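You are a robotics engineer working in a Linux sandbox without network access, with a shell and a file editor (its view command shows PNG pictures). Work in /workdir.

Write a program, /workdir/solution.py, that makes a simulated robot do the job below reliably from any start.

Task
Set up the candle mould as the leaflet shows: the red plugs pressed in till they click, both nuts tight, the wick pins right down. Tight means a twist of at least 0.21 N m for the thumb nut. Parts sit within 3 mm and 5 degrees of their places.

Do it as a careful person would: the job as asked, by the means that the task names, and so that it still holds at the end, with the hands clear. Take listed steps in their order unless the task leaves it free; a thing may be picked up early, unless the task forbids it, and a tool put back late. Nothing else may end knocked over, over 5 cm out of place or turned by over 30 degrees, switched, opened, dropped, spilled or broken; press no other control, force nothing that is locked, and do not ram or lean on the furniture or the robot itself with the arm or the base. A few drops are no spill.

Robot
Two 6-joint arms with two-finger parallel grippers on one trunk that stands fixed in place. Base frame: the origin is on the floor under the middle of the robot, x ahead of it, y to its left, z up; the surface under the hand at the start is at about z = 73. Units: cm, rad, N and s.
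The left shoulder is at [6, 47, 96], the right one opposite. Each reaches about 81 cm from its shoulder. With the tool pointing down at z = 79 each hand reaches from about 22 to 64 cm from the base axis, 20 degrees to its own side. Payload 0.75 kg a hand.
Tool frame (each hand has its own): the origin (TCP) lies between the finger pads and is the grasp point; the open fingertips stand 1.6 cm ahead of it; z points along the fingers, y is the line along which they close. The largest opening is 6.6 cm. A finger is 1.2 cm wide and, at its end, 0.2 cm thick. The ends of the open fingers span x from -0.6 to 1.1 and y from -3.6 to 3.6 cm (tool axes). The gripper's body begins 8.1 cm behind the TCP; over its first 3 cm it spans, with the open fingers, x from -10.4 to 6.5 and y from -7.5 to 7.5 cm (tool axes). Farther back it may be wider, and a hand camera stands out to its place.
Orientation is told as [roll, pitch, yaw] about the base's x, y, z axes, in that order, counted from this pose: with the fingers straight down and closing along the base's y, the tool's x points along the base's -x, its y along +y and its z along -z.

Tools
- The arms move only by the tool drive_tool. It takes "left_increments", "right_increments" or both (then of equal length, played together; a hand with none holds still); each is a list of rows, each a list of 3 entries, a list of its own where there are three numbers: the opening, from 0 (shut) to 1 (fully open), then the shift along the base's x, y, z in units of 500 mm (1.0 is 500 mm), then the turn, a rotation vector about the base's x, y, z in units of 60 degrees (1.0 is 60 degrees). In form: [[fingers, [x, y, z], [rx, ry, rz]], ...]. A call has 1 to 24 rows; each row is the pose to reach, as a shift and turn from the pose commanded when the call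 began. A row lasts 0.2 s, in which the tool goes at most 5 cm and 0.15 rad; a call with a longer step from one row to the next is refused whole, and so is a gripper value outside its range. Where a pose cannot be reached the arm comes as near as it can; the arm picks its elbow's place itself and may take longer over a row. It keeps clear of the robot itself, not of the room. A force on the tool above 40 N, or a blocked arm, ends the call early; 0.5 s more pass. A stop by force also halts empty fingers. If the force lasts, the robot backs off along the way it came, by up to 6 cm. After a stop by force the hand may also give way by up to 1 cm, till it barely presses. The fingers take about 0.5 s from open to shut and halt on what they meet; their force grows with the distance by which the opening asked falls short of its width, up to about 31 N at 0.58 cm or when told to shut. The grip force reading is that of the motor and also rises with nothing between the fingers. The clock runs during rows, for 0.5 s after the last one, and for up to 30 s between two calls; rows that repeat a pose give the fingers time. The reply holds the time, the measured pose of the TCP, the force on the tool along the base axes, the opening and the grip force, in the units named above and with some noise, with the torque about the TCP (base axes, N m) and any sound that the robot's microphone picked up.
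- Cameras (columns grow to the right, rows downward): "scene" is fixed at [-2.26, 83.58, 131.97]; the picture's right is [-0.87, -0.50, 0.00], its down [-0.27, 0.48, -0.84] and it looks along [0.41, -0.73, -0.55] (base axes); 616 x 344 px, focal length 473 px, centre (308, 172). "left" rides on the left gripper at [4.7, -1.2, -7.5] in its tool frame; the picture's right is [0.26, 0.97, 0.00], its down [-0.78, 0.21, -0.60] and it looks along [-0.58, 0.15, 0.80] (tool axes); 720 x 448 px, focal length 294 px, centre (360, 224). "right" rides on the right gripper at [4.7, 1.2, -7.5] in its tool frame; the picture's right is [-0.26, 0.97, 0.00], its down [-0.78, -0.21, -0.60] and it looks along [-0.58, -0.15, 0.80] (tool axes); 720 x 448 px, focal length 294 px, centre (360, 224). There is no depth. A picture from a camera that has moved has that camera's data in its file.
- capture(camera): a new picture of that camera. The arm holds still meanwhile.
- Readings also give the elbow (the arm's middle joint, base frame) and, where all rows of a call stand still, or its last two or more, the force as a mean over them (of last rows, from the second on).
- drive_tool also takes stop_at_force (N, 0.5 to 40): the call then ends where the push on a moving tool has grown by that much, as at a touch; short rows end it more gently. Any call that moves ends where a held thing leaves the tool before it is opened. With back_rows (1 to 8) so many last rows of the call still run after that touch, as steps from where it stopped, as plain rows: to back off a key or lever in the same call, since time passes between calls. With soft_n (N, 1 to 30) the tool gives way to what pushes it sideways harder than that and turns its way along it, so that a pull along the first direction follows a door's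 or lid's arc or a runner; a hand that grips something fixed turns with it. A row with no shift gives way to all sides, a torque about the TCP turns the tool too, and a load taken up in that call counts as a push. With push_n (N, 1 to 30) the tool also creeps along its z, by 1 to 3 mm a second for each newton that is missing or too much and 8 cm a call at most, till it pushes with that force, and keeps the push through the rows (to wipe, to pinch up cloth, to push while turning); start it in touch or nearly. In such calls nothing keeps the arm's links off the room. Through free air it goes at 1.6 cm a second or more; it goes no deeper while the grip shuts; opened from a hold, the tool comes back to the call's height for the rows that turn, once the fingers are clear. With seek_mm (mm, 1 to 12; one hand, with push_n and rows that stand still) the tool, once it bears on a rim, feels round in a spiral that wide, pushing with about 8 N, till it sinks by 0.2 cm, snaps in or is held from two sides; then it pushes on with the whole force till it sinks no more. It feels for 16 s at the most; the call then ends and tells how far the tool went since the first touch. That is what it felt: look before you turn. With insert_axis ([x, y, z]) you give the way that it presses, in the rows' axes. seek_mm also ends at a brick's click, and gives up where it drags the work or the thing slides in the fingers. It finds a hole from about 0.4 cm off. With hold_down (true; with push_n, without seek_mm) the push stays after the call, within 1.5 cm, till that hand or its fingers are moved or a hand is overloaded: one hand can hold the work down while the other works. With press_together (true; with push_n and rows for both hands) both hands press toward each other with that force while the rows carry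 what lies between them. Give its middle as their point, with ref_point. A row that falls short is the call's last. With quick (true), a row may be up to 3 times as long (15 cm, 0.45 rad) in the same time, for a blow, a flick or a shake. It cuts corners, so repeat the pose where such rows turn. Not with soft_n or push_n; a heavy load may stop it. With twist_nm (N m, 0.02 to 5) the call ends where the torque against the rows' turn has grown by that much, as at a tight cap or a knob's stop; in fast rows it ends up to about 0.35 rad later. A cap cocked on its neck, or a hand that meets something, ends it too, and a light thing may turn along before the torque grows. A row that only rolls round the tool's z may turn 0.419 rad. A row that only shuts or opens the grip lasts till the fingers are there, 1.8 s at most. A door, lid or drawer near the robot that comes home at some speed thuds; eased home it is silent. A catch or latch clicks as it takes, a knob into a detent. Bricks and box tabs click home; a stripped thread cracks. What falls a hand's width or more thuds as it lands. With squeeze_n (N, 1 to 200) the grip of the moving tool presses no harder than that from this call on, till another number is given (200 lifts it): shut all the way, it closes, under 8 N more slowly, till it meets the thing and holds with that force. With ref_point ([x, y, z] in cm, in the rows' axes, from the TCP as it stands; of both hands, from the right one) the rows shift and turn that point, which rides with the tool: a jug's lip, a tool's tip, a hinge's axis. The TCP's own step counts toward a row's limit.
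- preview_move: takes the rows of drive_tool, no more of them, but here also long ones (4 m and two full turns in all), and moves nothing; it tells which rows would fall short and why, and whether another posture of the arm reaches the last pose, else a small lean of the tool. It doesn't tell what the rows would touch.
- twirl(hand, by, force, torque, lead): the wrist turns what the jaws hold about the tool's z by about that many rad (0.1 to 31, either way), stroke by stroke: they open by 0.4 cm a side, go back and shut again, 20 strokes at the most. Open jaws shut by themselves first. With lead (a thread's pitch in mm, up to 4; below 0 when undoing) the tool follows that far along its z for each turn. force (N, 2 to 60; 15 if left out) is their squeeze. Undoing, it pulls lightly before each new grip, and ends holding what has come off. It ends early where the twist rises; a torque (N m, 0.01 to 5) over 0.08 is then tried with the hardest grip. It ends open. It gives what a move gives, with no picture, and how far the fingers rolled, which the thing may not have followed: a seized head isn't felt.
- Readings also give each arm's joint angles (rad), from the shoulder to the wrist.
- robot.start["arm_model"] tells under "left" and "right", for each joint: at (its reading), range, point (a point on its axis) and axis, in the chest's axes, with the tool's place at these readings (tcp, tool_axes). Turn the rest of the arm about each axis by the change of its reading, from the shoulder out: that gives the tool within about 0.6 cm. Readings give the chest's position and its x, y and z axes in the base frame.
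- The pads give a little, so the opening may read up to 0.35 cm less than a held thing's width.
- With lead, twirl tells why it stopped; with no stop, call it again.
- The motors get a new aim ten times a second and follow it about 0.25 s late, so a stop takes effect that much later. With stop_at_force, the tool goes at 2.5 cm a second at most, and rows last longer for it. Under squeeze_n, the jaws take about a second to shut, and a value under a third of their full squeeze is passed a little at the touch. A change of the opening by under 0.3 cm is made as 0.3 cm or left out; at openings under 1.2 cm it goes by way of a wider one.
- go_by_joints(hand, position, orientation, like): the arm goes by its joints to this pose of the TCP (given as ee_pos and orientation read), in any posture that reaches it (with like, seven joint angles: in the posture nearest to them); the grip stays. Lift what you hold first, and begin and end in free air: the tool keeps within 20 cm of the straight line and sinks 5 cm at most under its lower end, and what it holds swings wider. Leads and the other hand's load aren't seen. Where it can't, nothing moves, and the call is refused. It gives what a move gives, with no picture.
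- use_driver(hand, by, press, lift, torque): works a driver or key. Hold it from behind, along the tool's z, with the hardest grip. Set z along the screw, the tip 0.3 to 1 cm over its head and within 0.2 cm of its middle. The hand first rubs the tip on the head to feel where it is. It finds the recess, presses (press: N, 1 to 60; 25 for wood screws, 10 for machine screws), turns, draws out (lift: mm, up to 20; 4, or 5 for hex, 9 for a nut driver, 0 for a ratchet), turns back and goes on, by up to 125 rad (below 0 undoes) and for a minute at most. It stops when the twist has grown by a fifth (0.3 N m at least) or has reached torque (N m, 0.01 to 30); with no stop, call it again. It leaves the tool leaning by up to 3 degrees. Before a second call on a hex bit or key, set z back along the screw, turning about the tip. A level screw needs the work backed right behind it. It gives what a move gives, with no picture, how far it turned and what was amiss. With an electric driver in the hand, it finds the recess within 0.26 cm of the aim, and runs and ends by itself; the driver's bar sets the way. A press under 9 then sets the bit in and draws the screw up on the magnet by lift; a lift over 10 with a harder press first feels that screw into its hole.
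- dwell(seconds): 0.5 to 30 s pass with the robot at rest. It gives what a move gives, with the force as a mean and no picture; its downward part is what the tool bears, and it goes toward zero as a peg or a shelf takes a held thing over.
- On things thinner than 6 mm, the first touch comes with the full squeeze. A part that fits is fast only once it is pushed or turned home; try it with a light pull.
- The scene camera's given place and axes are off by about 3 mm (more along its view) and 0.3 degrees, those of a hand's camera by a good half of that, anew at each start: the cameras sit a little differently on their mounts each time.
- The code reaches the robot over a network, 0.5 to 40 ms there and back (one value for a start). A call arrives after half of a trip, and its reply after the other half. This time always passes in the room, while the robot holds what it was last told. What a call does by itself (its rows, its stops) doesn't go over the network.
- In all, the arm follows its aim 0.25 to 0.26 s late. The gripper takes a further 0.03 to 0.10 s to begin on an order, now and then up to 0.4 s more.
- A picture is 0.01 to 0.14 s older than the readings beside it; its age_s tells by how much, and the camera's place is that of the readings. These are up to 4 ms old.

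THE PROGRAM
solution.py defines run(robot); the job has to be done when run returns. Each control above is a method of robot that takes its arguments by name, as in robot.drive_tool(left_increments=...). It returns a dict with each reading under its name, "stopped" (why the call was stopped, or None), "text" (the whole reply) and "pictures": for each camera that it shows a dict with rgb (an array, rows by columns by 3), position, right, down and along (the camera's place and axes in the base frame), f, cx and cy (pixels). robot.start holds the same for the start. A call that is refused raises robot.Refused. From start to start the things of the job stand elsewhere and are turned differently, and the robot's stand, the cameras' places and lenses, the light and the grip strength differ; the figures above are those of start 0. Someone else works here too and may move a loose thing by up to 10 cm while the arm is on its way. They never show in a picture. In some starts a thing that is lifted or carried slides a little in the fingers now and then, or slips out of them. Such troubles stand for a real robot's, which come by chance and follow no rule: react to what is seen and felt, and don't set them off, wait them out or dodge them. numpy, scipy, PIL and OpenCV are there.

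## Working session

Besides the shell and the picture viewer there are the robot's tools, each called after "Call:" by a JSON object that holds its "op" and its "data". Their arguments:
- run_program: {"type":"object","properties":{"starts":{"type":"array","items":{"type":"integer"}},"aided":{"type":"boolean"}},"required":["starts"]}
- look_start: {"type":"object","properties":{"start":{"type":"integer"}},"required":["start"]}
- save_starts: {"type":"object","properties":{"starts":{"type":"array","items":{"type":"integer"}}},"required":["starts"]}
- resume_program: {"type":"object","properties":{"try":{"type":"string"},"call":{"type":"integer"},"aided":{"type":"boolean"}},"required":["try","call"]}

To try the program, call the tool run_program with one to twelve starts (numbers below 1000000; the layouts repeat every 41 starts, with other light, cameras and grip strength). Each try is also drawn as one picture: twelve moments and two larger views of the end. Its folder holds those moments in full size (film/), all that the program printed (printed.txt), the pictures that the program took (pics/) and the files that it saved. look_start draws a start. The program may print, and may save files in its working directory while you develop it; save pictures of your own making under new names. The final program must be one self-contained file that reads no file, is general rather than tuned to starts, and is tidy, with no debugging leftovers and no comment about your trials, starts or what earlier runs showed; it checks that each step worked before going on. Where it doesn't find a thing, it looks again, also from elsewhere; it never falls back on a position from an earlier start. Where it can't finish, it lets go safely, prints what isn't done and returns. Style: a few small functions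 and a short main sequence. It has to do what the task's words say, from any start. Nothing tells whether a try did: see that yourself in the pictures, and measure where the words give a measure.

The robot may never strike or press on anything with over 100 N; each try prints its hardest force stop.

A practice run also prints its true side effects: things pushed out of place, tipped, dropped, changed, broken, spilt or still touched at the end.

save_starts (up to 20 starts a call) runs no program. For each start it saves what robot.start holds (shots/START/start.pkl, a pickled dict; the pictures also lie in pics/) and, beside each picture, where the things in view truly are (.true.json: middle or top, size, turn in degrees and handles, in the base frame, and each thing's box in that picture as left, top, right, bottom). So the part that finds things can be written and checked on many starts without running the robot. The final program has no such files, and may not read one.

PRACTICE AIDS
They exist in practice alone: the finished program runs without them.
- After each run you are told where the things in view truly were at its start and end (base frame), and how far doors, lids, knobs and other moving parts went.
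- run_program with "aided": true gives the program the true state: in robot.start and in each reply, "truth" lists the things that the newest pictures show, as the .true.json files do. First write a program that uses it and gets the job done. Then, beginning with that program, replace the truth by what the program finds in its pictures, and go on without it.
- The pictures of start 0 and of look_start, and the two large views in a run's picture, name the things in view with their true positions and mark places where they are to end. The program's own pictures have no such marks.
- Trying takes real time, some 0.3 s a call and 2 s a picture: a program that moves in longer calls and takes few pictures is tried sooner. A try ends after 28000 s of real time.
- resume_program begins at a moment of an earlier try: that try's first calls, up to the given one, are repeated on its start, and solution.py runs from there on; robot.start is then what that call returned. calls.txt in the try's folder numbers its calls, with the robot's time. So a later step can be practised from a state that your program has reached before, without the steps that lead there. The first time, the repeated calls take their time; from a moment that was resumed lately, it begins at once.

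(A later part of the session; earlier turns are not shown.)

```bash
cd /workdir; cat src/c_arm.py
```

```text
# ---------------------------------------------------------------- arms

UPPER_ARM = np.array([5.955, 0.0, 30.0])
FOREARM, HAND = 30.0, 19.98
LIMITS = np.array([(-3, 3), (-1.75, 1.2), (0.36, 3), (-3, 3), (0.18, 2.16), (-3, 3)])
RESERVE = np.array([0.1, 0.07, 0.2, 0.1, 0.08, 0.1])       # what a plan leaves of them


def links(q):
    """The poses of the elbow, the wrist and the tool, from the shoulder."""
    elbow = about(2, q[0]) @ about(1, q[1]) @ pose(UPPER_ARM, (0, q[2], 0))
    wrist = elbow @ pose(UP * FOREARM, UP * q[3]) @ about(1, q[4])
    return elbow, wrist, wrist @ pose(UP * HAND, UP * q[5])


def joints_for(tool):
    """The joint angles for a tool pose given from the shoulder; the elbow straightens if it is too far."""
    wrist = tool[:3, 3] - HAND * tool[:3, 2]
    upper, kink = norm(UPPER_ARM), np.arctan2(UPPER_ARM[0], UPPER_ARM[2])
    bend = np.arccos(np.clip((wrist @ wrist - upper ** 2 - FOREARM ** 2) / (2 * upper * FOREARM), -1, 1))
    waist = np.arctan2(wrist[1], wrist[0])
    lean = np.arctan2(np.hypot(*wrist[:2]), wrist[2]) - np.arctan2(FOREARM * np.sin(bend), upper + FOREARM * np.cos(bend))
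    M = (about(2, waist) @ about(1, lean + bend)).T @ tool
    return np.array([waist, lean - kink, bend + kink, np.arctan2(M[1, 2], M[0, 2]),
                     np.arccos(np.clip(M[2, 2], -1, 1)), np.arctan2(M[2, 1], -M[2, 0])])


FINGER_SKIN = np.vstack([skin(FINGER[:1], 0.55), skin(FINGER[1:], 0.9)])
BODY_SKIN = skin(BODY + [box((2, 6.5), (-2.1, 2.1), (-7.3, -9.5))], 1.3)
FOREARM_BOX = box((-3, 3), (-3, 3), (-3, FOREARM + 3))
FOREARM_FACES, FOREARM_SKIN = faces(FOREARM_BOX)[None], skin([FOREARM_BOX], 3)
FULL_WIDTH = 6.6
BACK = pose((0, 0, -5))
HOVER, STRIDE = 1.9, 2.0    # how high a part is held over its place, and the step in which its way is planned
HAND_SKIN = np.vstack([BODY_SKIN[::3]] + [apply(T, FINGER_SKIN[::3]) for T in finger_poses(FULL_WIDTH)])
STIFFNESS = np.array([90, 210, 280, 50, 85, 35])    # N m / rad
SLACK = np.array([0.010, 0.0, 0.012, 0.008, 0.010, 0.008])     # a joint's move that surely breaks its friction


def allowed(q, reserve=0):
    """Whether the joints are within their limits and the hand is clear of the robot's stand."""
    if (q < LIMITS[:, 0] + reserve * RESERVE).any() or (q > LIMITS[:, 1] - reserve * RESERVE).any():
        return False
    x, _, z = apply(links(q)[2], HAND_SKIN).T - 0.5 * reserve
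    return not ((x < 12) & (z < -13)).any()


def arc_length(step):
    """About how far the hand goes with this step of the joints."""
    return np.maximum(norm(step[..., :3], axis=-1) * 45, norm(step[..., 3:], axis=-1) * 28)


def jacobian(q, point):
    """How a point of the tool moves, and how the tool turns, with each joint."""
    here = links(q)[2] @ pose(point)
    moved = [links(q + 1e-5 * e)[2] @ pose(point) for e in np.eye(6)]
    return np.transpose([np.r_[(T - here)[:3, 3], swing(T @ inv(here))] for T in moved]) / 1e-5


def lag(q, way):
    """How far each joint stays behind its aim when it comes from this side: by weight and by friction."""
    lever = jacobian(q, (0, 0, -10))[2]
    weight = lever * (0, 0.5, 0.3, 1.1, 0.5, 0) + (0, 4.2, 0, 0, 0, 0)
    friction = np.array([4.5, 0.24 * abs(lever[1]), 7, 2, 2.5, 4])
    return (weight + friction * way) / 1000


def read_pose(reply, side):
    roll, pitch, yaw = reply[side + "_orientation"]
    return pose(reply[side + "_ee_pos"], UP * yaw) @ about(1, pitch) @ about(0, roll) @ DOWN


def camera_pose(picture):
    u, _, vt = np.linalg.svd(np.transpose([picture["right"], picture["down"], picture["along"]]))
    T = pose(picture["position"])
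    T[:3, :3] = u @ vt
    return T


class Geometry:
    """Where an arm's tool truly is, in the work frame, for the joint angles that it reads.

    The unknown errors are the joints' zeros, the pose of the shoulder and that of the tool."""
    PRIOR = spread([2.2 * DEG] * 6, [4, 4, 0.6], [0.3 * DEG, 0.3 * DEG, 5 * DEG], [0.3] * 3, [0.3 * DEG] * 3)
    JITTER = spread([0.03] * 3, [0.07 * DEG] * 3)

    def __init__(self, shoulder):
        self.shoulder = shoulder
        self.errors = np.zeros(18)
        self.doubt = self.PRIOR
        self.sightings = []

    def root(self):
        return self.shoulder @ nudge(self.errors[6:12])

    def tool(self, q, errors=None):
        e = self.errors if errors is None else errors
        return self.shoulder @ nudge(e[6:12]) @ links(q + e[:6])[2] @ nudge(e[12:])

    def joints(self, tool, reserve=0):
        """The readings that put the tool there, or None where the arm doesn't reach."""
        q = joints_for(inv(self.root()) @ tool @ inv(nudge(self.errors[12:]))) - self.errors[:6]
        return q if allowed(q, reserve) else None

    def sensitivity(self, q):
        """How the errors move the tool, as shifts and turns about the work frame's origin."""
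        back = inv(self.tool(q))
        return np.transpose([offset(self.tool(q, self.errors + 1e-3 * e) @ back) / 1e-3 for e in np.eye(18)])

    def learn(self, q, seen, found):
        """Takes in a fit of the base, by which the tool stood at the pose seen for these readings."""
        damp = inv(np.eye(6) + found.weight @ self.JITTER)
        self.sightings.append((q, seen, self.sensitivity(q), damp @ found.weight, damp @ found.pull))
        self.solve()

    def shift_tool(self, T):
        """Takes in that the tool lies at T in the frame that was taken for it so far."""
        self.sightings = [(q, seen @ T, *rest) for q, seen, *rest in self.sightings]
        self.errors[12:] += offset(T)
        self.solve()

    def solve(self):
        for _ in range(3):
            normal, rest = inv(self.PRIOR), -inv(self.PRIOR) @ self.errors
            for q, seen, slopes, weight, pull in self.sightings:
                miss = offset(self.tool(q) @ inv(seen))
                trust = 1 / (1 + miss @ weight @ miss / 40)
                normal = normal + trust * slopes.T @ weight @ slopes
                rest = rest - trust * slopes.T @ (weight @ miss + pull)
            self.doubt = inv(normal)
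            self.errors = self.errors + self.doubt @ rest


class Stopped(Trouble):
    """The robot ended a move early."""


class Arm:
    """One arm with its camera. Its joints are soft and stick, so each is aimed past where it is to go."""

    def __init__(self, robot, side):
        start = robot.start
        self.robot, self.side = robot, side
        self.mount = pose(np.round(np.add(start["chest position"], start["arm_model"][side]["point"][1]), 1))
        self.sign = np.sign(self.mount[1, 3])
        self.rest = joints_for(pose((23, -4 * self.sign, 8)) @ pointing(-0.2 * self.sign, 0))
        self.geometry = Geometry(pose(-UP * TABLE_HEIGHT) @ self.mount)
        self.lens = inv(read_pose(start, side)) @ camera_pose(start["pictures"][side])
        self.way = np.zeros(6)          # the side from which each joint came last
        self.trim = np.zeros(6)         # what its aim needs here beyond the usual lag
        self.opening = FULL_WIDTH
        self.held, self.hold, self.grip = None, None, None
        self.heard = ""
        self.read(start)
        self.goal, self.aim = self.q, self.q + lag(self.q, 0)

    def read(self, reply):
        self.reply = reply
        self.q = joints_for(inv(self.mount) @ read_pose(reply, self.side))
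        self.width = reply[self.side + "_grip_width"]
        self.heard += reply.get("text", "").partition("heard:")[2].split("\n")[0]

    def tool(self):
        return self.geometry.tool(self.q)

    def restart(self):
        """Gives the arm an absolute aim where it stands, so that all later shifts count from a known pose."""
        T = self.mount @ links(self.q + lag(self.q, 0))[2]
        M = T @ DOWN
        angles = np.round([np.arctan2(M[2, 1], M[2, 2]), -np.arcsin(M[2, 0]), heading(M)], 3).tolist()
        told = {self.side + "_ee_pos": T[:3, 3].round(2).tolist(), self.side + "_orientation": angles}
        try:
            self.read(self.robot.go_by_joints(hand=self.side, position=told[self.side + "_ee_pos"], orientation=angles,
                                              like=self.reply[self.side + "_joint angles"]))
            self.goal, self.aim = self.q, joints_for(inv(self.mount) @ read_pose(told, self.side))
        except self.robot.Refused:
            self.goal = self.aim = self.q

    def send(self, aims, **options):
        """Plays these joint aims, one a row."""
        rows = [self.aim]
        for aim in aims:
            step = offset(inv(links(rows[-1])[2]) @ links(aim)[2])
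            count = int(max(norm(step[:3]) / 4.5, norm(step[3:]) / 0.14)) + 1
            rows += list(np.linspace(rows[-1], aim, count + 1)[1:])
        for first in range(1, len(rows), 22):
            start, increments = links(self.aim)[2], []
            for self.aim in rows[first:first + 22]:
                T = links(self.aim)[2]
                increments.append([self.opening / FULL_WIDTH, ((T - start)[:3, 3] / 50).tolist(),
                                   (swing(T @ inv(start)) / (60 * DEG)).tolist()])
            self.read(self.robot.drive_tool(**{self.side + "_increments": increments}, **options))
            if self.reply["stopped"] or "out of reach" in self.reply["text"]:
                print("    STOP", [l for l in self.reply["text"].split("\n") if not l.startswith(("left_", "right_", "time", "chest"))])  #D
                why = self.reply["stopped"] or f"out of the {self.side} arm's reach"
                self.restart()
                raise Stopped(why)

    def follow(self, path, pace=3.5, **options):
        """Goes through these joint angles at up to pace cm a row, easing in and out."""
        path = np.array([self.goal, *path])
        steps = np.diff(path, axis=0)
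        marks = np.r_[0, np.cumsum(arc_length(steps) + 1e-6)]
        count = int(marks[-1] / pace) + 2
        speeds = np.minimum(np.minimum(np.arange(count) + 1, count - np.arange(count) - 0.3), 2)
        aims = []
        for mark in marks[-1] * np.cumsum(speeds) / speeds.sum():
            leg = steps[min(np.searchsorted(marks, mark), len(steps)) - 1]
            self.way = np.where(abs(leg) > 0.001, np.sign(leg), self.way * 0.5)
            self.goal = np.array([np.interp(mark, marks, joint) for joint in path.T])
            aims.append(self.goal + lag(self.goal, self.way) + self.trim)
        self.send(aims + aims[-1:], **options)

    def glide(self, *poses, pace=1.5, **options):
        """Takes the tool along straight lines through these poses."""
        legs = [self.line(a, b) for a, b in zip([self.geometry.tool(self.goal), *poses], poses)]
        if None in legs:
            raise Trouble(f"out of the {self.side} arm's reach")
        self.follow(sum(legs, []), pace, **options)

    def back_off(self):
        """Draws the fingers back along themselves, or else upward, if the arm can."""
        T = self.tool()
        path = self.line(T, T @ BACK) or self.line(T, pose(UP * 4) @ T)
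        if path:
            self.follow(path, 1.5)

    def settle(self, T, points, tolerance):
        """Comes down onto a pose, and again with a better aim, till these points of the tool are in place."""
        self.glide(pose(UP * 0.7) @ T)
        above, goal = self.goal, self.geometry.joints(T)
        if goal is None:
            raise Trouble(f"out of the {self.side} arm's reach")
        run_up = goal + np.where(above < goal, -1, 1) * np.maximum(abs(above - goal), SLACK)
        log = []  #D
        for attempt in range(1, 10):
            self.follow([run_up, goal], 0.3)
            miss = norm((apply(self.tool(), points) - apply(T, points)) * (1, 1, 0.5), axis=1).max()
            log.append(round(float(miss) * 10, 1))  #D
            if miss > 1:
                raise Trouble(f"something is in the {self.side} hand's way")
            if miss < tolerance * (0.9 + 0.1 * attempt) or attempt == 9:
                break
            self.trim += (self.goal - self.q) / (attempt + 0.4)
        print("       settle", log)  #D

    def press(self, point, force):
        """Stays where it was sent, but bears down at a point of the tool with this force."""
        load = -force * jacobian(self.goal, point)[2] / 100 / STIFFNESS
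        aim = self.goal + lag(self.goal, self.way) + self.trim + load
        self.send(list(np.linspace(self.aim, aim, 3 + int(force / 5))[1:]) + [aim])

    def open(self, width):
        self.opening = min(width, FULL_WIDTH)
        self.send([self.aim])

    def close(self, force):
        self.opening = 0
        self.send([self.aim], squeeze_n=force)

    def grips(self, hold):
        """Whether the shut fingers have something between them that is wide enough for this hold."""
        return self.opening == 0 and self.width > hold.grip.span - 1.7

    def look(self):
        picture = self.robot.capture(camera=self.side)["pictures"][self.side]
        return View(picture, self.tool() @ self.lens, hand_faces(self.width) @ self.lens, self.q)

    def align_lens(self, views):
        """Sets the camera's place on the hand right, by where these views of its own show the open fingertips."""
        for view in views:
            view.camera, view.screens = self.lens, view.screens[:0]
        doubt = spread([0.3, 0.2, 0.35], [0.05 * DEG] * 3)
        tips = max((fit(views, fingertips(self.width), np.eye(4), doubt) for _ in range(3)), key=lambda f: f.match)
        print(self.side, "tips", offset(tips.pose)[:3].round(2), round(tips.match, 2))  #D
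        self.lens = inv(tips.pose) @ self.lens
        self.geometry.shift_tool(tips.pose)
        for view in views:
            view.camera, view.screens = self.geometry.tool(view.joints) @ self.lens, hand_faces(self.width) @ self.lens

    def solids(self):
        """The hand and the forearm where they stand."""
        forearm = self.geometry.root() @ links(self.q + self.geometry.errors[:6])[0]
        return np.vstack([hand_faces(self.width) @ inv(self.tool()), FOREARM_FACES @ inv(forearm)])

    def gaps(self, q, solids, width=None, load=True):
        """How far the arm at these angles, with what it holds, stays from each solid."""
        tool = self.geometry.tool(q)
        forearm = self.geometry.root() @ links(q + self.geometry.errors[:6])[0]
        fingers = np.vstack([apply(tool @ T, FINGER_SKIN) for T in finger_poses(self.width if width is None else width)])
        gaps = [distances(fingers, solids), distances(apply(tool, BODY_SKIN), solids) - 0.3,
                distances(apply(forearm, FOREARM_SKIN), solids) - 2]
        if self.held and load:
            gaps.append(distances(apply(tool @ self.grip, self.held.kind.skin), solids))
        return np.min(gaps, 0)

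    def line(self, start, end):
        """Joint angles that take the tool straight from one pose to another, or None."""
        move = offset(inv(start) @ end)
        count = int(max(norm(move[:3]) / 1.5, norm(move[3:]) / 0.08)) + 1
        path = [self.geometry.joints(start @ nudge(move * k / count)) for k in range(1, count + 1)]
        return None if any(q is None for q in path) else path

    def raised(self, T, height):
        """The tool's pose lifted to this height, and drawn toward the shoulder as far as that needs."""
        back = (self.geometry.root() - T)[:3, 3] * (1, 1, 0)
        vias = (pose(UP * max(0, height - T[2, 3]) + back * share) @ T for share in np.arange(0, 0.4, 0.03))
        return next((via for via in vias if self.geometry.joints(via, 0.7) is not None), T)

    def climb(self, q, height, solids):
        """A clear way from these joint angles up to a height, or None. The shoulder lifts what a line can't reach."""
        T, floor = self.geometry.tool(q), min(self.gaps(q, solids).min() - 0.25, 0.8)
        if height <= T[2, 3]:
            return [q]
        for first in (T, T @ BACK):
            path = self.line(T, first)
            if path:
                path += self.line(first, self.raised(first, height)) or []
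                while self.geometry.tool(path[-1])[2, 3] < height - 1 and allowed(path[-1]):
                    path.append(path[-1] - (0, 0.04, 0, 0, 0, 0))
                if all(self.gaps(each, solids).min() > floor for each in path):
                    return path
        return None

    def route(self, goal, solids, lowest):
        """The lowest way to these joint angles that keeps well clear: up, across and down. Or None."""
        best, best_gap = None, 0.3
        for height in np.arange(lowest, 40, 4):
            up, down = self.climb(self.q, height, solids), self.climb(goal, height, solids)
            if up and down:
                level = np.linspace(up[-1], down[-1], int(norm(down[-1] - up[-1]) / 0.04) + 2)
                gap = min(self.gaps(q, solids).min() if allowed(q) else 0 for q in level)
                if gap > best_gap:
                    best, best_gap = up + down[::-1] + [goal], gap
                if gap > 1.6:
                    break
        return best

    def low_route(self, goal, solids, edge):
        """A way for the held part that goes round things rather than over them, so that it can't fall far. Or None.

        It is searched on a grid: along the straight way, aside and up. The part stays beyond x = edge."""
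        straight = np.linspace(self.q, goal, int(arc_length(goal - self.q) / STRIDE) + 2)
        tools = [self.geometry.tool(q) for q in straight]
        levels = [(self.held.kind.bottom(T @ self.grip) - HOVER) / STRIDE for T in tools]
        aside = about(2, bearing(tools[0], tools[-1][:3, 3]))[:3, 1]
        first, last = (0, 0, max(0, round(levels[0]))), (len(tools) - 1, 0, max(0, round(levels[-1])))
        floor = min(1.0, *(self.gaps(q, solids).min() for q in (self.q, goal))) - 0.25
        heap, paths = [(0, 0, first, ())], {(): []}
        while heap and len(paths) < 5000:
            _, cost, cell, before = heappop(heap)
            if cell in paths:
                continue
            along, across, up = cell
            T = pose(STRIDE * (across * aside + (up - levels[along]) * UP)) @ tools[along]
            q = self.geometry.joints(T, 0.3)
            path = paths[cell] = paths[before] + [q]
            if q is None or before and arc_length(q - path[-2]) > 6 * STRIDE or across and T[0, 3] < edge:
                continue
            gap = self.gaps(q, solids).min()
            if gap < (floor if cell[:2] in (first[:2], last[:2]) else 1.2):
                continue
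            if cell == last:
                path = [self.q, *path[1:-1], goal]
                return path[1:] if all(self.gaps((a + b) / 2, solids).min() > floor for a, b in zip(path, path[1:])) else None
            for step in product((0, 1), (-1, 0, 1), (-1, 0, 1)):
                then = tuple(map(sum, zip(cell, step)))
                if then not in paths and then[0] <= last[0] and abs(then[1]) < 11 and 0 <= then[2] < 14:
                    total = cost + dist(cell, then) * (1 + 0.6 * then[2] + 4 * max(0, 1.8 - gap))
                    rest = dist(then, last) + 0.3 * abs(last[2] ** 2 - then[2] ** 2)
                    heappush(heap, (total + 1.3 * rest, total, then, cell))
        return None
```

```bash
cd /workdir; cat src/d_bench.py
```

```text
# ---------------------------------------------------------------- the bench

@dataclass(frozen=True)
class Grip:
    """Where the fingertips go on a part, their heading on it, how far they open, and how awkward that is."""
    point: tuple
    span: float
    yaw: float = 0.0
    cost: float = 0.0

    def tool(self, tilt):
        """The tool's pose in the part's frame; the lower corner of the leaning fingertips keeps its height."""
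        return pose(self.point + UP * 0.52 * abs(np.sin(tilt))) @ pointing(self.yaw, tilt) @ pose(-TIP)


@dataclass(frozen=True)
class Pinch(Grip):
    """A grip on a toppled part: from any side, the fingertips reach so far past a point of its axis."""
    depth: float = 0.0

    def tool(self, tilt):
        return pose(self.point) @ pointing(0, tilt) @ pose(UP * self.depth - TIP)


def pinches(z, span, depths):
    """Pinches at this height of a round part, the surest first."""
    return [Pinch((0, 0, z), span, 0, 0.6 * rank, depth) for rank, depth in enumerate(depths)]


def across(shifts, span, z=0.25):
    """Grips across a long part, so far off its middle."""
    return [Grip((0, -shift, z), span, np.pi / 2, 0.015 * shift ** 2) for shift in shifts]


@dataclass(eq=False)
class Kind:
    """A kind of part: how it looks, how it is held, and where it goes. Heights are of its foot."""
    name: str
    shape: Shape
    level: float            # the height of its clearest edges
    tint: object            # a test of its colour, and
    patch: tuple            # the point of it that is tested
    width: float            # between the fingers
    squeeze: float          # how hard they hold it
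    grips: list
    tight_grips: list       # for where it is hard to get at
    spots: tuple            # its places along the mould
    mouth: float            # where it first meets its place
    seat: float             # where it ends
    push: float             # the force that seats it
    care: float             # how near it has to be aimed
    lean: float = 45        # how far, in degrees, the fingers may lean on it
    long: bool = False
    falls: tuple = ()       # the angles, in degrees, by which it can topple, and
    pinches: tuple = ()     # how it is held then

    def __post_init__(self):
        self.skin = skin(self.shape.solids, 0.7)

    def bottom(self, T):
        return apply(T, self.skin)[:, 2].min()

    def fallen(self, angle):
        """Its pose on the table when it has toppled by this angle, with the point of its pinches over the origin."""
        T = about(1, angle * DEG) @ inv(pose(self.pinches[0].point))
        return pose(-UP * self.bottom(T)) @ T


PLUGS = Kind("plug", PLUG, level=1.43, tint=lambda r, g, b: g < 0.62 * r, patch=(0, 0.9, 2.1),
             width=2.9, squeeze=14, grips=[Grip((0, 0, 1.7), 3.35)], tight_grips=[Grip((0, 0, 1.7), 3.3)],
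             spots=HOLES, mouth=2.0, seat=1.2, push=22, care=0.1,
             falls=(90, 123, 180), pinches=pinches(1.12, 4.8, [0.5]))
TUBES = Kind("tube", TUBE, level=8.5, tint=lambda r, g, b: r < 0.7, patch=(0, 0, 8.5),
             width=3.5, squeeze=30, grips=[Grip((0, 0, 6.2), 4.4)], tight_grips=[Grip((0, 0, 7.2), 4.2)],
             spots=HOLES, mouth=3.6, seat=2.63, push=5, care=0.11, lean=75,
             falls=(90,), pinches=pinches(6.2, 4.4, [0.8, 0.35]))
PANS = Kind("pan", PAN, level=1.4, tint=lambda r, g, b: b > 0.65 * r, patch=(0, 0, 0.33),
            width=5.2, squeeze=30, grips=across((0, 2.5, 5), 6.2) + [Grip((0, y, 0.55), 4.6, 0, 1.0) for y in (-11.9, 11.9)],
            tight_grips=across((-11, -8, -5, 0, 5, 8, 11), 5.9, 0.5),
            spots=(0,), mouth=POST_TOP, seat=11.13, push=3, care=0.09, long=True)
BARS = Kind("bar", BAR, level=1.2, tint=lambda r, g, b: g < 0.7, patch=(0, 0, 1.2),
            width=2.0, squeeze=30, grips=across((0, 2.5, 5, 8, 11), 3.0),
            tight_grips=across((-12, -9.5, 9.5, 12), 3.0),
            spots=(0,), mouth=POST_TOP, seat=12.53, push=3, care=0.085, long=True)
NUTS = Kind("nut", NUT, level=1.5, tint=lambda r, g, b: g > 0.62 * r, patch=(0, 0.9, 1.5),
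            width=2.9, squeeze=20, grips=[Grip((0, 0, 0.3), 4.0)], tight_grips=[Grip((x, 0, 0.65), 3.6) for x in (-0.35, 0.35)],
            spots=POSTS, mouth=POST_TOP, seat=14.43, push=4, care=0.09,
            falls=(90, 180), pinches=pinches(1.0, 4.0, [0.35, -0.08]))
PINS = Kind("pin", PIN, level=13.3, tint=lambda r, g, b: g > 1.15 * r, patch=(0, 0, 12.7),
            width=1.4, squeeze=30, grips=[Grip((0, 0, 11.5), 2.4)], tight_grips=[Grip((0, 0, 11.8), 2.1)],
            spots=HOLES, mouth=13.73, seat=2.6, push=5, care=0.07, lean=75,
            falls=(87.4,), pinches=pinches(12.05, 2.4, [0.22]))
KINDS = PLUGS, TUBES, PANS, BARS, NUTS, PINS


@dataclass(eq=False)
class Part:
    kind: Kind
    pose: np.ndarray
    home: bool = False          # seated in its place
    waiting: bool = False       # set down on its way there


def on_mould(T):
    return upright(T) and T[2, 3] > 0.9


def resting(kind, T, shift):
    """The doubt about the pose T of a part that rests at a known height."""
    if upright(T):
        return spread([shift, shift, 0.05], [0.7 * DEG if kind is PINS else 0.1 * DEG] * 2, shift / 8 if kind.long else 0.01)
    doubt = spread([shift, shift, 0.05], [0.1 * DEG] * 2, shift / 5)
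    return carried(doubt, inv(T) @ pose(apply(T, kind.pinches[0].point)))


def closest(views, point):
    """Those of the views that were taken from about as near to a point as any."""
    ranges = [norm(view.camera[:3, 3] - point) for view in views]
    return [view for view, far in zip(views, ranges) if far < 1.5 * min(ranges)]


def looks_like(kind, T, views, solids):
    """Whether the views show the colour of this kind of part at T.

    A lying tube has none: it mirrors the room. A plug that shows its dark hole isn't upside down."""
    points = apply(T, [kind.patch, (0, 0, 0.65)])
    views = closest([view for view in views if view.shows(points[:1], solids)[0]], points[0])
    if not views or kind is TUBES and not upright(T):
        return upright(T) or kind is TUBES
    patch, hole = np.median([view.sample(view.project(points)[None])[0] for view in views], 0)
    return kind.tint(*patch) and not (kind is PLUGS and T[2, 2] < -0.9 and hole[0] < 0.8 * patch[0])


SEATED = 0.3                # how far off its height a part may be seen
AREA = np.array([-32.0, -58.0]), (62, 106)
TABLE = faces(box((-80, 80), (-120, 120), (-5, 0)))[None]
UNEXPLORED = np.array([faces(box((-80, 80), (-120, 120), (0, 15.5))),
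                       faces(np.vstack([box((10, 50), (-120, 120), (0,)), box((23, 50), (-120, 120), (28,))]))])
GAZE = np.array([-0.25, 0.0, 0.97])
# Where the left camera looks first: x, y on the table, and the hand's heading and tilt in degrees.
SURVEY = np.array([(0, 2, -40, 15), (0, 4, -75, 25), (0, 10, -100, 0), (7, 6, -55, 5), (-2, 0, -15, 20), (-15, 2, -15, -10),
                   (-15, 24, -15, -10), (-2, 26, -95, -5), (-2, 24, -15, 5), (12, 24, -15, 15), (-6, 38, -15, 0)])


def mirror(arm):
    return 1, arm.sign, arm.sign, 1


class Bench:
    """The two arms and all that they know of the things on the table."""

    def __init__(self, robot):
        self.robot = robot
        self.arms = [Arm(robot, "left"), Arm(robot, "right")]
        self.fixtures = UNEXPLORED
        self.parts = []
        self.due = None             # the kind whose turn it is
        self.failed = []            # holds that have failed since the last good carry

    def other(self, arm):
        return self.arms[arm is self.arms[0]]

    def solids(self, *skip):
        loose = [p.kind.shape.placed(p.pose) for p in self.parts if p not in skip and not any(p is a.held for a in self.arms)]
        return np.vstack([self.fixtures, *loose])

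    def obstacles(self, arm, *skip):
        return np.vstack([TABLE, self.solids(*skip), self.other(arm).solids() - (0, 0, 0, 2.5)])

    def travel(self, arm, goal):
        path, solids = None, self.obstacles(arm)
        if goal is not None and arm.held and arm.held.kind is not PINS:
            path = arm.low_route(goal, solids, self.work_area[0][0] + 3)
        if goal is not None and not path:
            path = arm.route(goal, solids, 4 if arm.held else 13)
        if not path:
            raise Trouble(f"the {arm.side} arm has no clear way")
        arm.trim[:] = 0
        arm.follow(path, 2.2 if arm.held else 3.5)

    def park(self, arm):
        if abs(arm.q - arm.rest).max() > 0.05:
            self.travel(arm, arm.rest)

    def viewpoints(self, arm, target, yaw, tilt, distance):
        """Free joint angles from which the camera sees a point, the nearest to the wished ones first."""
        solids = self.obstacles(arm)
        changes = [(y, t, d) for y in (0, -15, 15, -30, 30) for t in (0, -10, 10, 20, 30, 40) for d in (0, -4, 4, 9, 15)]
        for y, t, d in sorted(changes, key=lambda c: norm(np.divide(c, (15, 10, 5)))):
            T = pointing(yaw + y * DEG, tilt + t * DEG)
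            T[:3, 3] = target - apply(T, arm.lens[:3, 3] + (distance + d) * GAZE)
            q = arm.geometry.joints(T, 1)
            if q is not None and arm.gaps(q, solids).min() > 1.8:
                yield q

    def look(self, arm):
        """A new view, its camera set right by the base where that shows."""
        view, geometry = arm.look(), arm.geometry
        slopes = geometry.sensitivity(arm.q)
        others = [self.other(arm).solids()] + [p.kind.shape.placed(p.pose) for p in self.parts]
        found = fit([view], BASE, np.eye(4), 2 * (slopes @ geometry.doubt @ slopes.T + geometry.JITTER), others)
        if found.match > 0.6 and found.count > 25:
            view.camera = inv(found.pose) @ view.camera
            geometry.learn(arm.q, view.camera @ inv(arm.lens), found)
        view.found = found  #D
        return view

    def tour(self, arm, stops):
        """Views of these stops, as far as the arm gets there."""
        views = []
        for x, y, yaw, tilt in stops:
            q = next(self.viewpoints(arm, np.array([x, y, 0]), yaw * DEG, tilt * DEG, 35), None)
            if q is not None and arm.route(q, self.obstacles(arm), 13):
                self.travel(arm, q)
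                arm.opening = FULL_WIDTH
                if arm.width < FULL_WIDTH - 0.5:
                    arm.open(FULL_WIDTH)
                views.append(self.look(arm))
        return views

    def find_base(self, arm):
        """Looks for the base and makes it the origin of this arm's work frame."""
        for x, y, tilt in ((31, 8, 27), (27, 10, 12), (36, 12, 33), (31, 18, 22), (30, 2, 22)):
            tool = pose((x, y * arm.sign, TABLE_HEIGHT + 27)) @ pointing(-0.26 * arm.sign, tilt * DEG)
            arm.follow([joints_for(inv(arm.mount) @ tool)])
            view = arm.look()
            corner = arm.geometry.shoulder[:2, 3] - arm.mount[:2, 3] + (22, -35)
            wide = spread([1.5, 1.5, 2], [3 * DEG] * 3)
            fits = [fit([view], BASE, T, wide) for T in candidates([view], BASE, headings(-18, 19, 3), 2, (corner, (50, 70)), 12, 2.5)]
            best = max(fits, key=lambda f: f.match * f.count / (f.count + 30))
            fits += [fit([view], BASE, best.pose @ pose((0, y, 0)), wide / 4) for y in (-5, 0, 5)]
            best = max(fits, key=lambda f: f.match * f.count / (f.count + 30))
            print(arm.side, "base", offset(best.pose).round(2), round(best.match, 2), best.count)  #D
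            if best.match > 0.83 and best.count > 100:
                view.camera = inv(best.pose) @ view.camera
                for each in self.arms:
                    if not each.geometry.sightings:
                        each.geometry.shoulder = inv(flat(*best.pose[:2, 3], 0, heading(best.pose))) @ each.geometry.shoulder
                arm.geometry.learn(arm.q, view.camera @ inv(arm.lens), best)
                return view
        raise Trouble("the mould's base was not found")

    def survey(self):
        """Calibrates both arms and returns their views of the whole table."""
        for arm in self.arms:
            arm.restart()
            arm.follow([arm.rest])
        views = []
        for arm in self.arms:
            taken = [self.find_base(arm)] + self.tour(arm, SURVEY * mirror(arm))
            arm.align_lens(taken)
            self.park(arm)
            views += taken
        return views

    def find_fixtures(self, views):
        """Finds the leaflet and the pins' block; the space behind the mould stays barred if the leaflet isn't found."""
        wide = spread([1.5, 2.5, 0.1], [0.2 * DEG, 0.5 * DEG, 2 * DEG])
        leaflet = max((fit(views[::2], LEAFLET, flat(12, y), wide) for y in range(-16, 17, 4)), key=lambda f: f.match)
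        blocks = [fit(views, BLOCK, T, resting(BARS, T, 0.3), [BASE.faces])
                  for T in candidates(views, BLOCK, headings(0, 180, 5), BLOCK_TOP, AREA, 6)]
        block = max(blocks, key=lambda f: f.match)
        print("leaflet", offset(leaflet.pose).round(2), round(leaflet.match, 2), "block", offset(block.pose).round(2), round(block.match, 2))  #D
        robot = np.mean([arm.geometry.root() @ inv(arm.mount) for arm in self.arms], 0)
        self.fixtures = np.vstack([BASE.faces, STAND @ inv(robot), BLOCK.placed(block.pose),
                                   LEAFLET.placed(leaflet.pose) if leaflet.match > 0.7 else UNEXPLORED[1:]])

    def guesses(self, kind, views, toppled):
        """Poses on the table at which the views may show a part of this kind."""
        attitudes = headings(0, 180, 2) if kind.long else [pose(UP * 0.5 * (kind is PINS))]
        poses = candidates(views, kind.shape, attitudes, kind.level, AREA, 30 if kind is PINS else 12)
        for T in map(kind.fallen, kind.falls * toppled):
            level = apply(T, kind.pinches[0].point)[2]
            poses += candidates(views, kind.shape, headings(0, 360, 4 if T[2, 2] > -0.9 else 360, T), level, AREA, 30, 1.5)
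        return poses

    def detect(self, kind, views, guesses, sure):
        """Takes in the missing parts of this kind that the views show at these poses, the surest first."""
        solids = [self.solids()]
        found = [fit(views, kind.shape, T, resting(kind, T, 0.2 if upright(T) else 0.5), solids)
                 for T in guesses if looks_like(kind, T, views, solids)]
        for f in sorted(found, key=lambda f: -f.match * f.count / (f.count + 20)):
            apart = all(norm((p.pose - f.pose)[:2] @ np.r_[kind.skin.mean(0), 1]) > kind.width for p in self.parts if p.kind is kind)
            free = kind is PINS or distances(apply(f.pose, kind.skin), self.fixtures).min() > -0.8
            clear = f.match > sure + 0.08 * (not upright(f.pose)) and f.count > 70
            if clear and apart and free and self.missing(kind) and looks_like(kind, f.pose, views, solids):
                self.parts.append(Part(kind, f.pose))
                print("  found", kind.name, f.pose[:3, 3].round(2), f.pose[:3, 2].round(2), round(f.match, 2), f.count)  #D

    def judge(self, views, part, T):
        """The fit of a part that should sit as at T, and how far above or below that it is at most."""
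        kind, side, pivot = part.kind, 0.06 if part.kind.long and on_mould(T) else 0.15, np.eye(4)
        guesses = [(0, 0.15, 0.7), (0, 0.6, 2.5)]       # how much higher, give or take, and how far tilted
        if kind is PINS:
            side, pivot = 0.1, pose(UP * (kind.mouth - kind.seat))
            guesses.append((0.8, 0.35, 2.5))
        fits = [fit(views, kind.shape, pose(UP * up) @ T, carried(spread([side, side, z], [tilt * DEG] * 2, side / 13), pivot),
                    [self.solids(part)]) for up, z, tilt in guesses]
        found = max(fits, key=lambda f: f.match + 0.07 * (f is fits[0]))
        error = abs(apply(found.pose, kind.skin) - apply(T, kind.skin))[:, 2].max()
        print("    check", kind.name, (offset(inv(T) @ found.pose)[:3] * 10).round(1), (offset(inv(T) @ found.pose)[3:] / DEG).round(1), *[round(f.match, 2) for f in fits], found.count, "error", round(error, 2), end="")  #D
        self.robot.tell(self, None, T, part.kind) if getattr(self.robot, "truth", None) else print()  #D
        return found, error

    def detect_on_mould(self, kind, views):
        """Parts of this kind that aren't known yet and are in or on their places."""
        parts = []
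        for y in kind.spots:
            T = flat(0, y, kind.seat)
            if all(norm((p.pose - T)[:3, 3]) > 3 for p in self.parts if p.kind is kind):
                found, error = self.judge(views, Part(kind, T), T)
                if found.match > 0.68 and found.count > 15 and looks_like(kind, found.pose, views, [self.solids()]):
                    home = error < SEATED and (kind is not PLUGS or self.clicks() > self.count(PLUGS, home=True))
                    parts.append(Part(kind, T if home else found.pose, home, True))
                    print("  found on mould", kind.name, y, home)  #D
        return parts

    def clicks(self):
        """How many plugs have snapped in and not popped out again."""
        return sum(arm.heard.count("snap") - arm.heard.count("pop") for arm in self.arms)

    def explore(self):
        views = self.survey()
        self.find_fixtures(views)
        for kind in KINDS:
            self.detect(kind, views, self.guesses(kind, views, False), 0.55)
        places = [p.pose[:2, 3] for p in self.parts]
        self.work_area = np.min(places, 0), np.max(places, 0)
        for kind in filter(self.missing, KINDS):
            self.search(Part(kind, np.eye(4)))

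    def count(self, kind, home=False):
        return sum(p.kind is kind and p.home >= home for p in self.parts)

    def missing(self, kind):
        return len(kind.spots) - self.count(kind)

    def review(self, views, lost, sure):
        """Forgets the loose parts that are gone from their places, and takes in those that are missing."""
        for part in [p for p in self.parts if not on_mould(p.pose)]:
            found = fit(views, part.kind.shape, part.pose, resting(part.kind, part.pose, 0.1), [self.solids(part)])
            if found.count > 60 and found.match < 0.35:
                print("  gone", part.kind.name, part.pose[:2, 3].round(1), round(found.match, 2), found.count)  #D
                self.parts.remove(part)
        for kind in filter(self.missing, KINDS):
            last_seen = [lost.pose] if kind is lost.kind and abs(kind.bottom(lost.pose)) < 0.4 else []
            self.detect(kind, views, self.guesses(kind, views, True) + last_seen, sure)
            if kind is self.due:
                self.parts += self.detect_on_mould(kind, views)[:self.missing(kind)]
        return not any(map(self.missing, KINDS))

    def search(self, lost):
        """Looks for missing parts from several sides, first around the one that was lost and then all over the table."""
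        views, near = [], lost.pose[:3, 3]
        for arm in sorted(self.arms, key=lambda a: norm(a.geometry.root()[:2, 3] - near[:2])):
            outward = bearing(arm.geometry.root(), near)
            self.park(self.other(arm))
            views += self.tour(arm, [(*near[:2], outward / DEG + turn, 0) for turn in (-50, 0, 50)])
            if self.review(views, lost, 0.68):
                return
        for arm in self.arms:
            self.park(self.other(arm))
            views += self.tour(arm, SURVEY * mirror(arm) + RANDOM.normal(0, (3, 3, 8, 3), SURVEY.shape))
        self.review(views, lost, 0.58)
```

```bash
cd /workdir; cat src/e_plan.py
```

```text
# ---------------------------------------------------------------- planning

EASY, HARD = 1.4, 2.6       # costs of a carry
RIGHTS_ITSELF = 30          # a plug or a nut that is let go at this lean, in degrees, falls upright
TILTS = (-30, -15, 0, 10, 20, 28, 35, 42, 50, 58, 66)


@dataclass(frozen=True)
class Hold:
    """A way to hold a part: the arm, the grip and the lean of the fingers."""
    arm: Arm
    grip: Grip
    tilt: float

    def tool(self):
        return self.grip.tool(self.tilt)


def rise(kind, T):
    """How far a part at T has to rise to come free."""
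    if on_mould(T):
        return max(0, kind.mouth - T[2, 3])
    return BLOCK_TOP - T[2, 3] if kind is PINS and upright(T) else 0


def guises(kind, T, outward, turns):
    """The poses that a part at T has as well by its symmetry, each with what it costs to grip it so."""
    if kind.long:
        return [(0, flat(*T[:3, 3], heading(T) + half)) for half in (0, np.pi)]
    if abs(T[2, 2]) > 0.9:
        flip = about(1, np.pi * (T[2, 2] < 0))
        return [(abs(t) / 100, flat(*T[:3, 3], outward + t * DEG) @ flip) for t in sorted(turns, key=abs)]
    T = T @ about(2, np.arctan2(T[2, 1], T[2, 0]))
    ends = [T, T @ pose(UP * TUBE_LENGTH) @ about(1, np.pi)] if kind is TUBES else [T]
    return [(abs(t) / 25, end @ about(2, half + t * DEG)) for t in (0, -15, 15, -30, 30) for half in (0, np.pi) for end in ends]


def stance(hold, kind, T, solids, poses):
    """The cost and the best of its poses for a hold to grip a part at T, let it go and lift it."""
    arm, best, grip = hold.arm, (np.inf, None), hold.tool()
    for cost, turned in poses:
        tool = turned @ grip
        lean = np.arccos(np.clip(-tool[2, 2], -1, 1))
        cost += hold.grip.cost + 0.4 * lean ** 2 + 0.3 * (tool[2, 0] > 0.02)
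        if cost >= best[0] or lean > 76 * DEG:
            continue
        way = [tool, tool @ BACK] + [pose(UP * z) @ tool for z in np.linspace(1, rise(kind, T) + HOVER, 3)]
        joints = list(takewhile(lambda q: q is not None, (arm.geometry.joints(P, 1 if on_mould(T) else 0.45) for P in way)))
        if len(joints) < len(way) or arm.gaps(joints[0], solids, hold.grip.span, False).min() < 0.12:
            continue
        gap = min(arm.gaps(q, solids, hold.grip.span, False).min() for q in joints[1:])
        _, _, elbow, _, wrist, _ = np.min(joints, 0)
        cost += 2 * max(0, 1.2 - gap) + 2 * max(0, 0.85 - elbow) + max(0, 0.6 - wrist)
        if gap > 0.2 and cost < best[0]:
            best = cost, turned
    return best


@dataclass
class Carry:
    """A part, the way it is held, and its poses where it is taken and where it is left."""
    cost: float
    part: Part
    hold: Hold
    start: np.ndarray
    end: np.ndarray


def cheapest(part, starts, ends):
    """The best carry between two tables of stances, or None."""
    carries = [Carry(starts[h][0] + ends[h][0], part, h, starts[h][1], ends[h][1]) for h in starts if h in ends]
    return min(carries, key=lambda c: c.cost, default=None)


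def lowest_cost(table):
    return min((cost for cost, _ in table.values()), default=np.inf)


class Planner(Bench):
    """Chooses the next carry: to a part's place, on the way there, or out of the way."""

    def holds(self, kind, grips, tilts):
        return [Hold(arm, grip, t * DEG) for arm in self.arms for grip in grips for t in tilts if t <= kind.lean]

    def pinches(self, kind):
        return [Hold(arm, grip, t * DEG) for arm in self.arms for grip in kind.pinches for t in range(-175, 181, 5)]

    def stances(self, kind, T, *skip, extra=(), holds=None, turns=range(-120, 121, 12)):
        """The holds that work for a part at T, each with its cost and the part's pose for it."""
        if holds is None:
            holds = self.holds(kind, kind.grips, TILTS) if upright(T) else self.pinches(kind)
        solids = np.vstack([TABLE, self.solids(*skip), *extra])
        poses = {arm: guises(kind, T, bearing(arm.geometry.root(), T[:3, 3]), turns) for arm in self.arms}
        table = {hold: stance(hold, kind, T, solids, poses[hold.arm]) for hold in holds if hold not in self.failed}
        return {hold: entry for hold, entry in table.items() if entry[1] is not None}

    def starts(self, part, *skip):
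        """The stances in which a part can be picked up; if it is hard to get at, the best few of a closer search."""
        table = self.stances(part.kind, part.pose, part, *skip)
        if table or not upright(part.pose):
            return table
        holds = self.holds(part.kind, part.kind.tight_grips, range(-45, 76, 5))
        table = self.stances(part.kind, part.pose, part, *skip, holds=holds, turns=range(-180, 180, 3))
        return dict(sorted(table.items(), key=lambda item: item[1][0])[:8])

    def loose(self, *kinds):
        parts = [p for p in self.parts if p.kind in kinds and not p.home]
        return sorted(parts, key=lambda p: distances(p.pose[None, :3, 3], BASE.faces[:1])[0])

    def open_spots(self, kind):
        """The places still to be filled, beginning at the end away from the parts."""
        filled = [p.pose[1, 3] for p in self.parts if p.kind is kind and p.home]
        side = np.sign(sum(p.pose[1, 3] for p in self.parts if p.kind is kind and not on_mould(p.pose)))
        return sorted((y for y in kind.spots if all(abs(y - f) > 1 for f in filled)), key=lambda y: y * side)

    def middle(self):
        """The point of the table that both arms reach best."""
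        return np.mean([arm.geometry.root()[:2, 3] for arm in self.arms], 0) + (29, 0)

    def places(self, part, near, attitudes):
        """Free places on the table for a part in these attitudes, the nearest to a point first."""
        solids, (low, high), margin = self.solids(part), self.work_area, 10 * part.kind.long
        points = [(x, y) for x in np.arange(low[0], 7, 2) for y in np.arange(low[1] + margin, high[1] - margin, 2)
                  if abs(y) > 21 + margin or x < -10]
        tried = [part.pose[:2, 3]]
        for point in sorted(np.array(points), key=lambda point: norm(point - near)):
            if len(tried) < 16 and all(norm(point - other) > 4.5 for other in tried):
                free = [T for T in flat(*point) @ np.array(attitudes) for skin in [apply(T, part.kind.skin)]
                        if skin[:, 0].min() > low[0] - 3 and distances(skin, solids).min() > 2]
                tried += [point] * bool(free)
                yield from free

    def stations(self, part, near):
        """Where a part can wait upright, the nearest to a point first: a pin only in an empty tube."""
        if part.kind in (PLUGS, NUTS) and not upright(part.pose):
            return self.places(part, near, [np.eye(4), *headings(0, 360, 45, part.kind.fallen(RIGHTS_ITSELF))])
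        if part.kind is not PINS:
            return self.places(part, near, [np.eye(4)])
        taken = [p.pose[1, 3] for p in self.parts if p.kind is PINS and on_mould(p.pose)]
        return [flat(0, y, PINS.seat) for y in sorted(HOLES, key=lambda y: abs(y - near[1])) if all(abs(y - t) > 1 for t in taken)]

    def shelve(self, part, stations, next_cost):
        """A carry that takes a part to one of these stations; next_cost tells what the step after that would cost."""
        starts, best, lowest = self.starts(part), None, np.inf
        for T in stations if starts else ():
            carry = cheapest(part, starts, self.stances(part.kind, T, part, holds=starts))
            cost = carry.cost + next_cost(T) if carry else np.inf
            if cost < lowest:
                best, lowest = carry, cost
            if lowest < lowest_cost(starts) + 2 * EASY:
                break
        return best

    def relay(self, part):
        """A carry that lays a toppled part down so that the next one can stand it up."""
        kind, ends = part.kind, {}
        for T in islice(self.stations(part, self.middle()), 4):
            ends |= self.stances(kind, T, part, holds=self.pinches(kind))
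        lying = self.places(part, self.middle(), headings(0, 360, 30, kind.fallen(kind.falls[0])))
        return self.shelve(part, lying, lambda T: lowest_cost(self.stances(kind, T, part, holds=ends)))

    def make_room(self, kind, T, works):
        """A carry that takes away a loose part in the way at T; works tells whether doing without some is enough."""
        def gap(part):
            return distances(T[None, :3, 3], part.kind.shape.placed(part.pose)).min()

        blockers = sorted((p for p in self.loose(*KINDS[:-1]) if 0 < gap(p) + (p.pose is not T) < 15), key=gap)
        if not blockers or not works(*blockers):
            return None
        for part in blockers[::-1]:
            if works(*(p for p in blockers if p is not part)):
                blockers.remove(part)
        for part in blockers:
            away = (part.pose - T)[:2, 3]
            stations = self.stations(part, T[:2, 3] + 25 * away / norm(away))
            carry = self.shelve(part, stations, lambda U: self.later(part, U) + 9 * (norm((U - T)[:2, 3]) < 18))
            if carry:
                return carry
        return None

    def free(self, part, near, next_cost):
        """A carry that stands a part at a station, or one that prepares for that."""
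        return (self.shelve(part, self.stations(part, near), next_cost)
                or (None if upright(part.pose) else self.relay(part))
                or self.make_room(part.kind, part.pose, lambda *skip: self.starts(part, *skip)))

    def toward(self, kind, y):
        """The next carry toward filling this place, or None."""
        seat, loose = flat(0, y, kind.seat), self.loose(kind)
        misplaced = [p for p in loose if norm((p.pose - seat)[:2, 3]) < 1]
        toppled = [p for p in loose if not upright(p.pose)]
        ends = self.stances(kind, seat, *misplaced)

        def direct(part, T):
            return cheapest(part, self.stances(kind, T, part, holds=ends), ends)

        def onward(part, T, limit):
            carry = direct(part, T)
            return carry.cost if carry and carry.cost < limit else np.inf

        if toppled:
            carry = self.free(toppled[0], (self.middle()[0], y), lambda T: min(onward(toppled[0], T, np.inf), HARD))
        elif not ends:
            carry = self.make_room(kind, seat, lambda *skip: self.stances(kind, seat, *misplaced, *skip))
        else:
            carries = []
            for part in misplaced or loose:
                carries.append(direct(part, part.pose))
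                if carries[-1] and carries[-1].cost < (np.inf if part.waiting else EASY):
                    return carries[-1]
            carry = min(filter(None, carries), key=lambda c: c.cost, default=None)
            limit = carry.cost - 0.5 if carry else np.inf
            if limit > HARD - 0.5:
                detours = (self.free(p, self.middle(), lambda T: onward(p, T, limit)) for p in misplaced or loose)
                carry = next(filter(None, detours), carry)
        return carry

    def later(self, part, T):
        """What it would cost to take a part from T when its turn has come."""
        earlier = KINDS[:KINDS.index(part.kind) + (not part.kind.long)]
        mould = [k.shape.placed(flat(0, y, k.seat)) for k in earlier for y in k.spots]
        return lowest_cost(self.stances(part.kind, T, part, *self.loose(*earlier), extra=mould))

    def rescue(self, part):
        """A carry that takes a part away from where the growing mould would shut it in, or None."""
        cost = self.later(part, part.pose)
        if part.waiting or cost < EASY or cost < lowest_cost(self.stances(part.kind, part.pose, part)) + 0.8 < np.inf:
            return None
        return self.free(part, (-14, part.pose[1, 3]), lambda T: self.later(part, T))

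    def poke(self, part, *points):
        """The arm and the attitude with which shut fingertips best get to these points at a part, or None."""
        solids, best, best_score = np.vstack([TABLE, self.solids(part)]), None, 0
        for arm, tilt, turn in product(self.arms, range(10, 51, 10), range(-60, 61, 20)):
            hold = Hold(arm, Grip((0, 0, 0), 0, bearing(arm.geometry.root(), points[0]) + turn * DEG), tilt * DEG)
            joints = [arm.geometry.joints(pose(p) @ hold.tool() @ back, 1) for p in points for back in (np.eye(4), BACK)]
            if all(q is not None for q in joints):
                score = min(min(arm.gaps(q, solids, 0).min() for q in joints), 1) - tilt / 400 - abs(turn) / 1000
                if score > best_score:
                    best, best_score = hold, score
        return best
```

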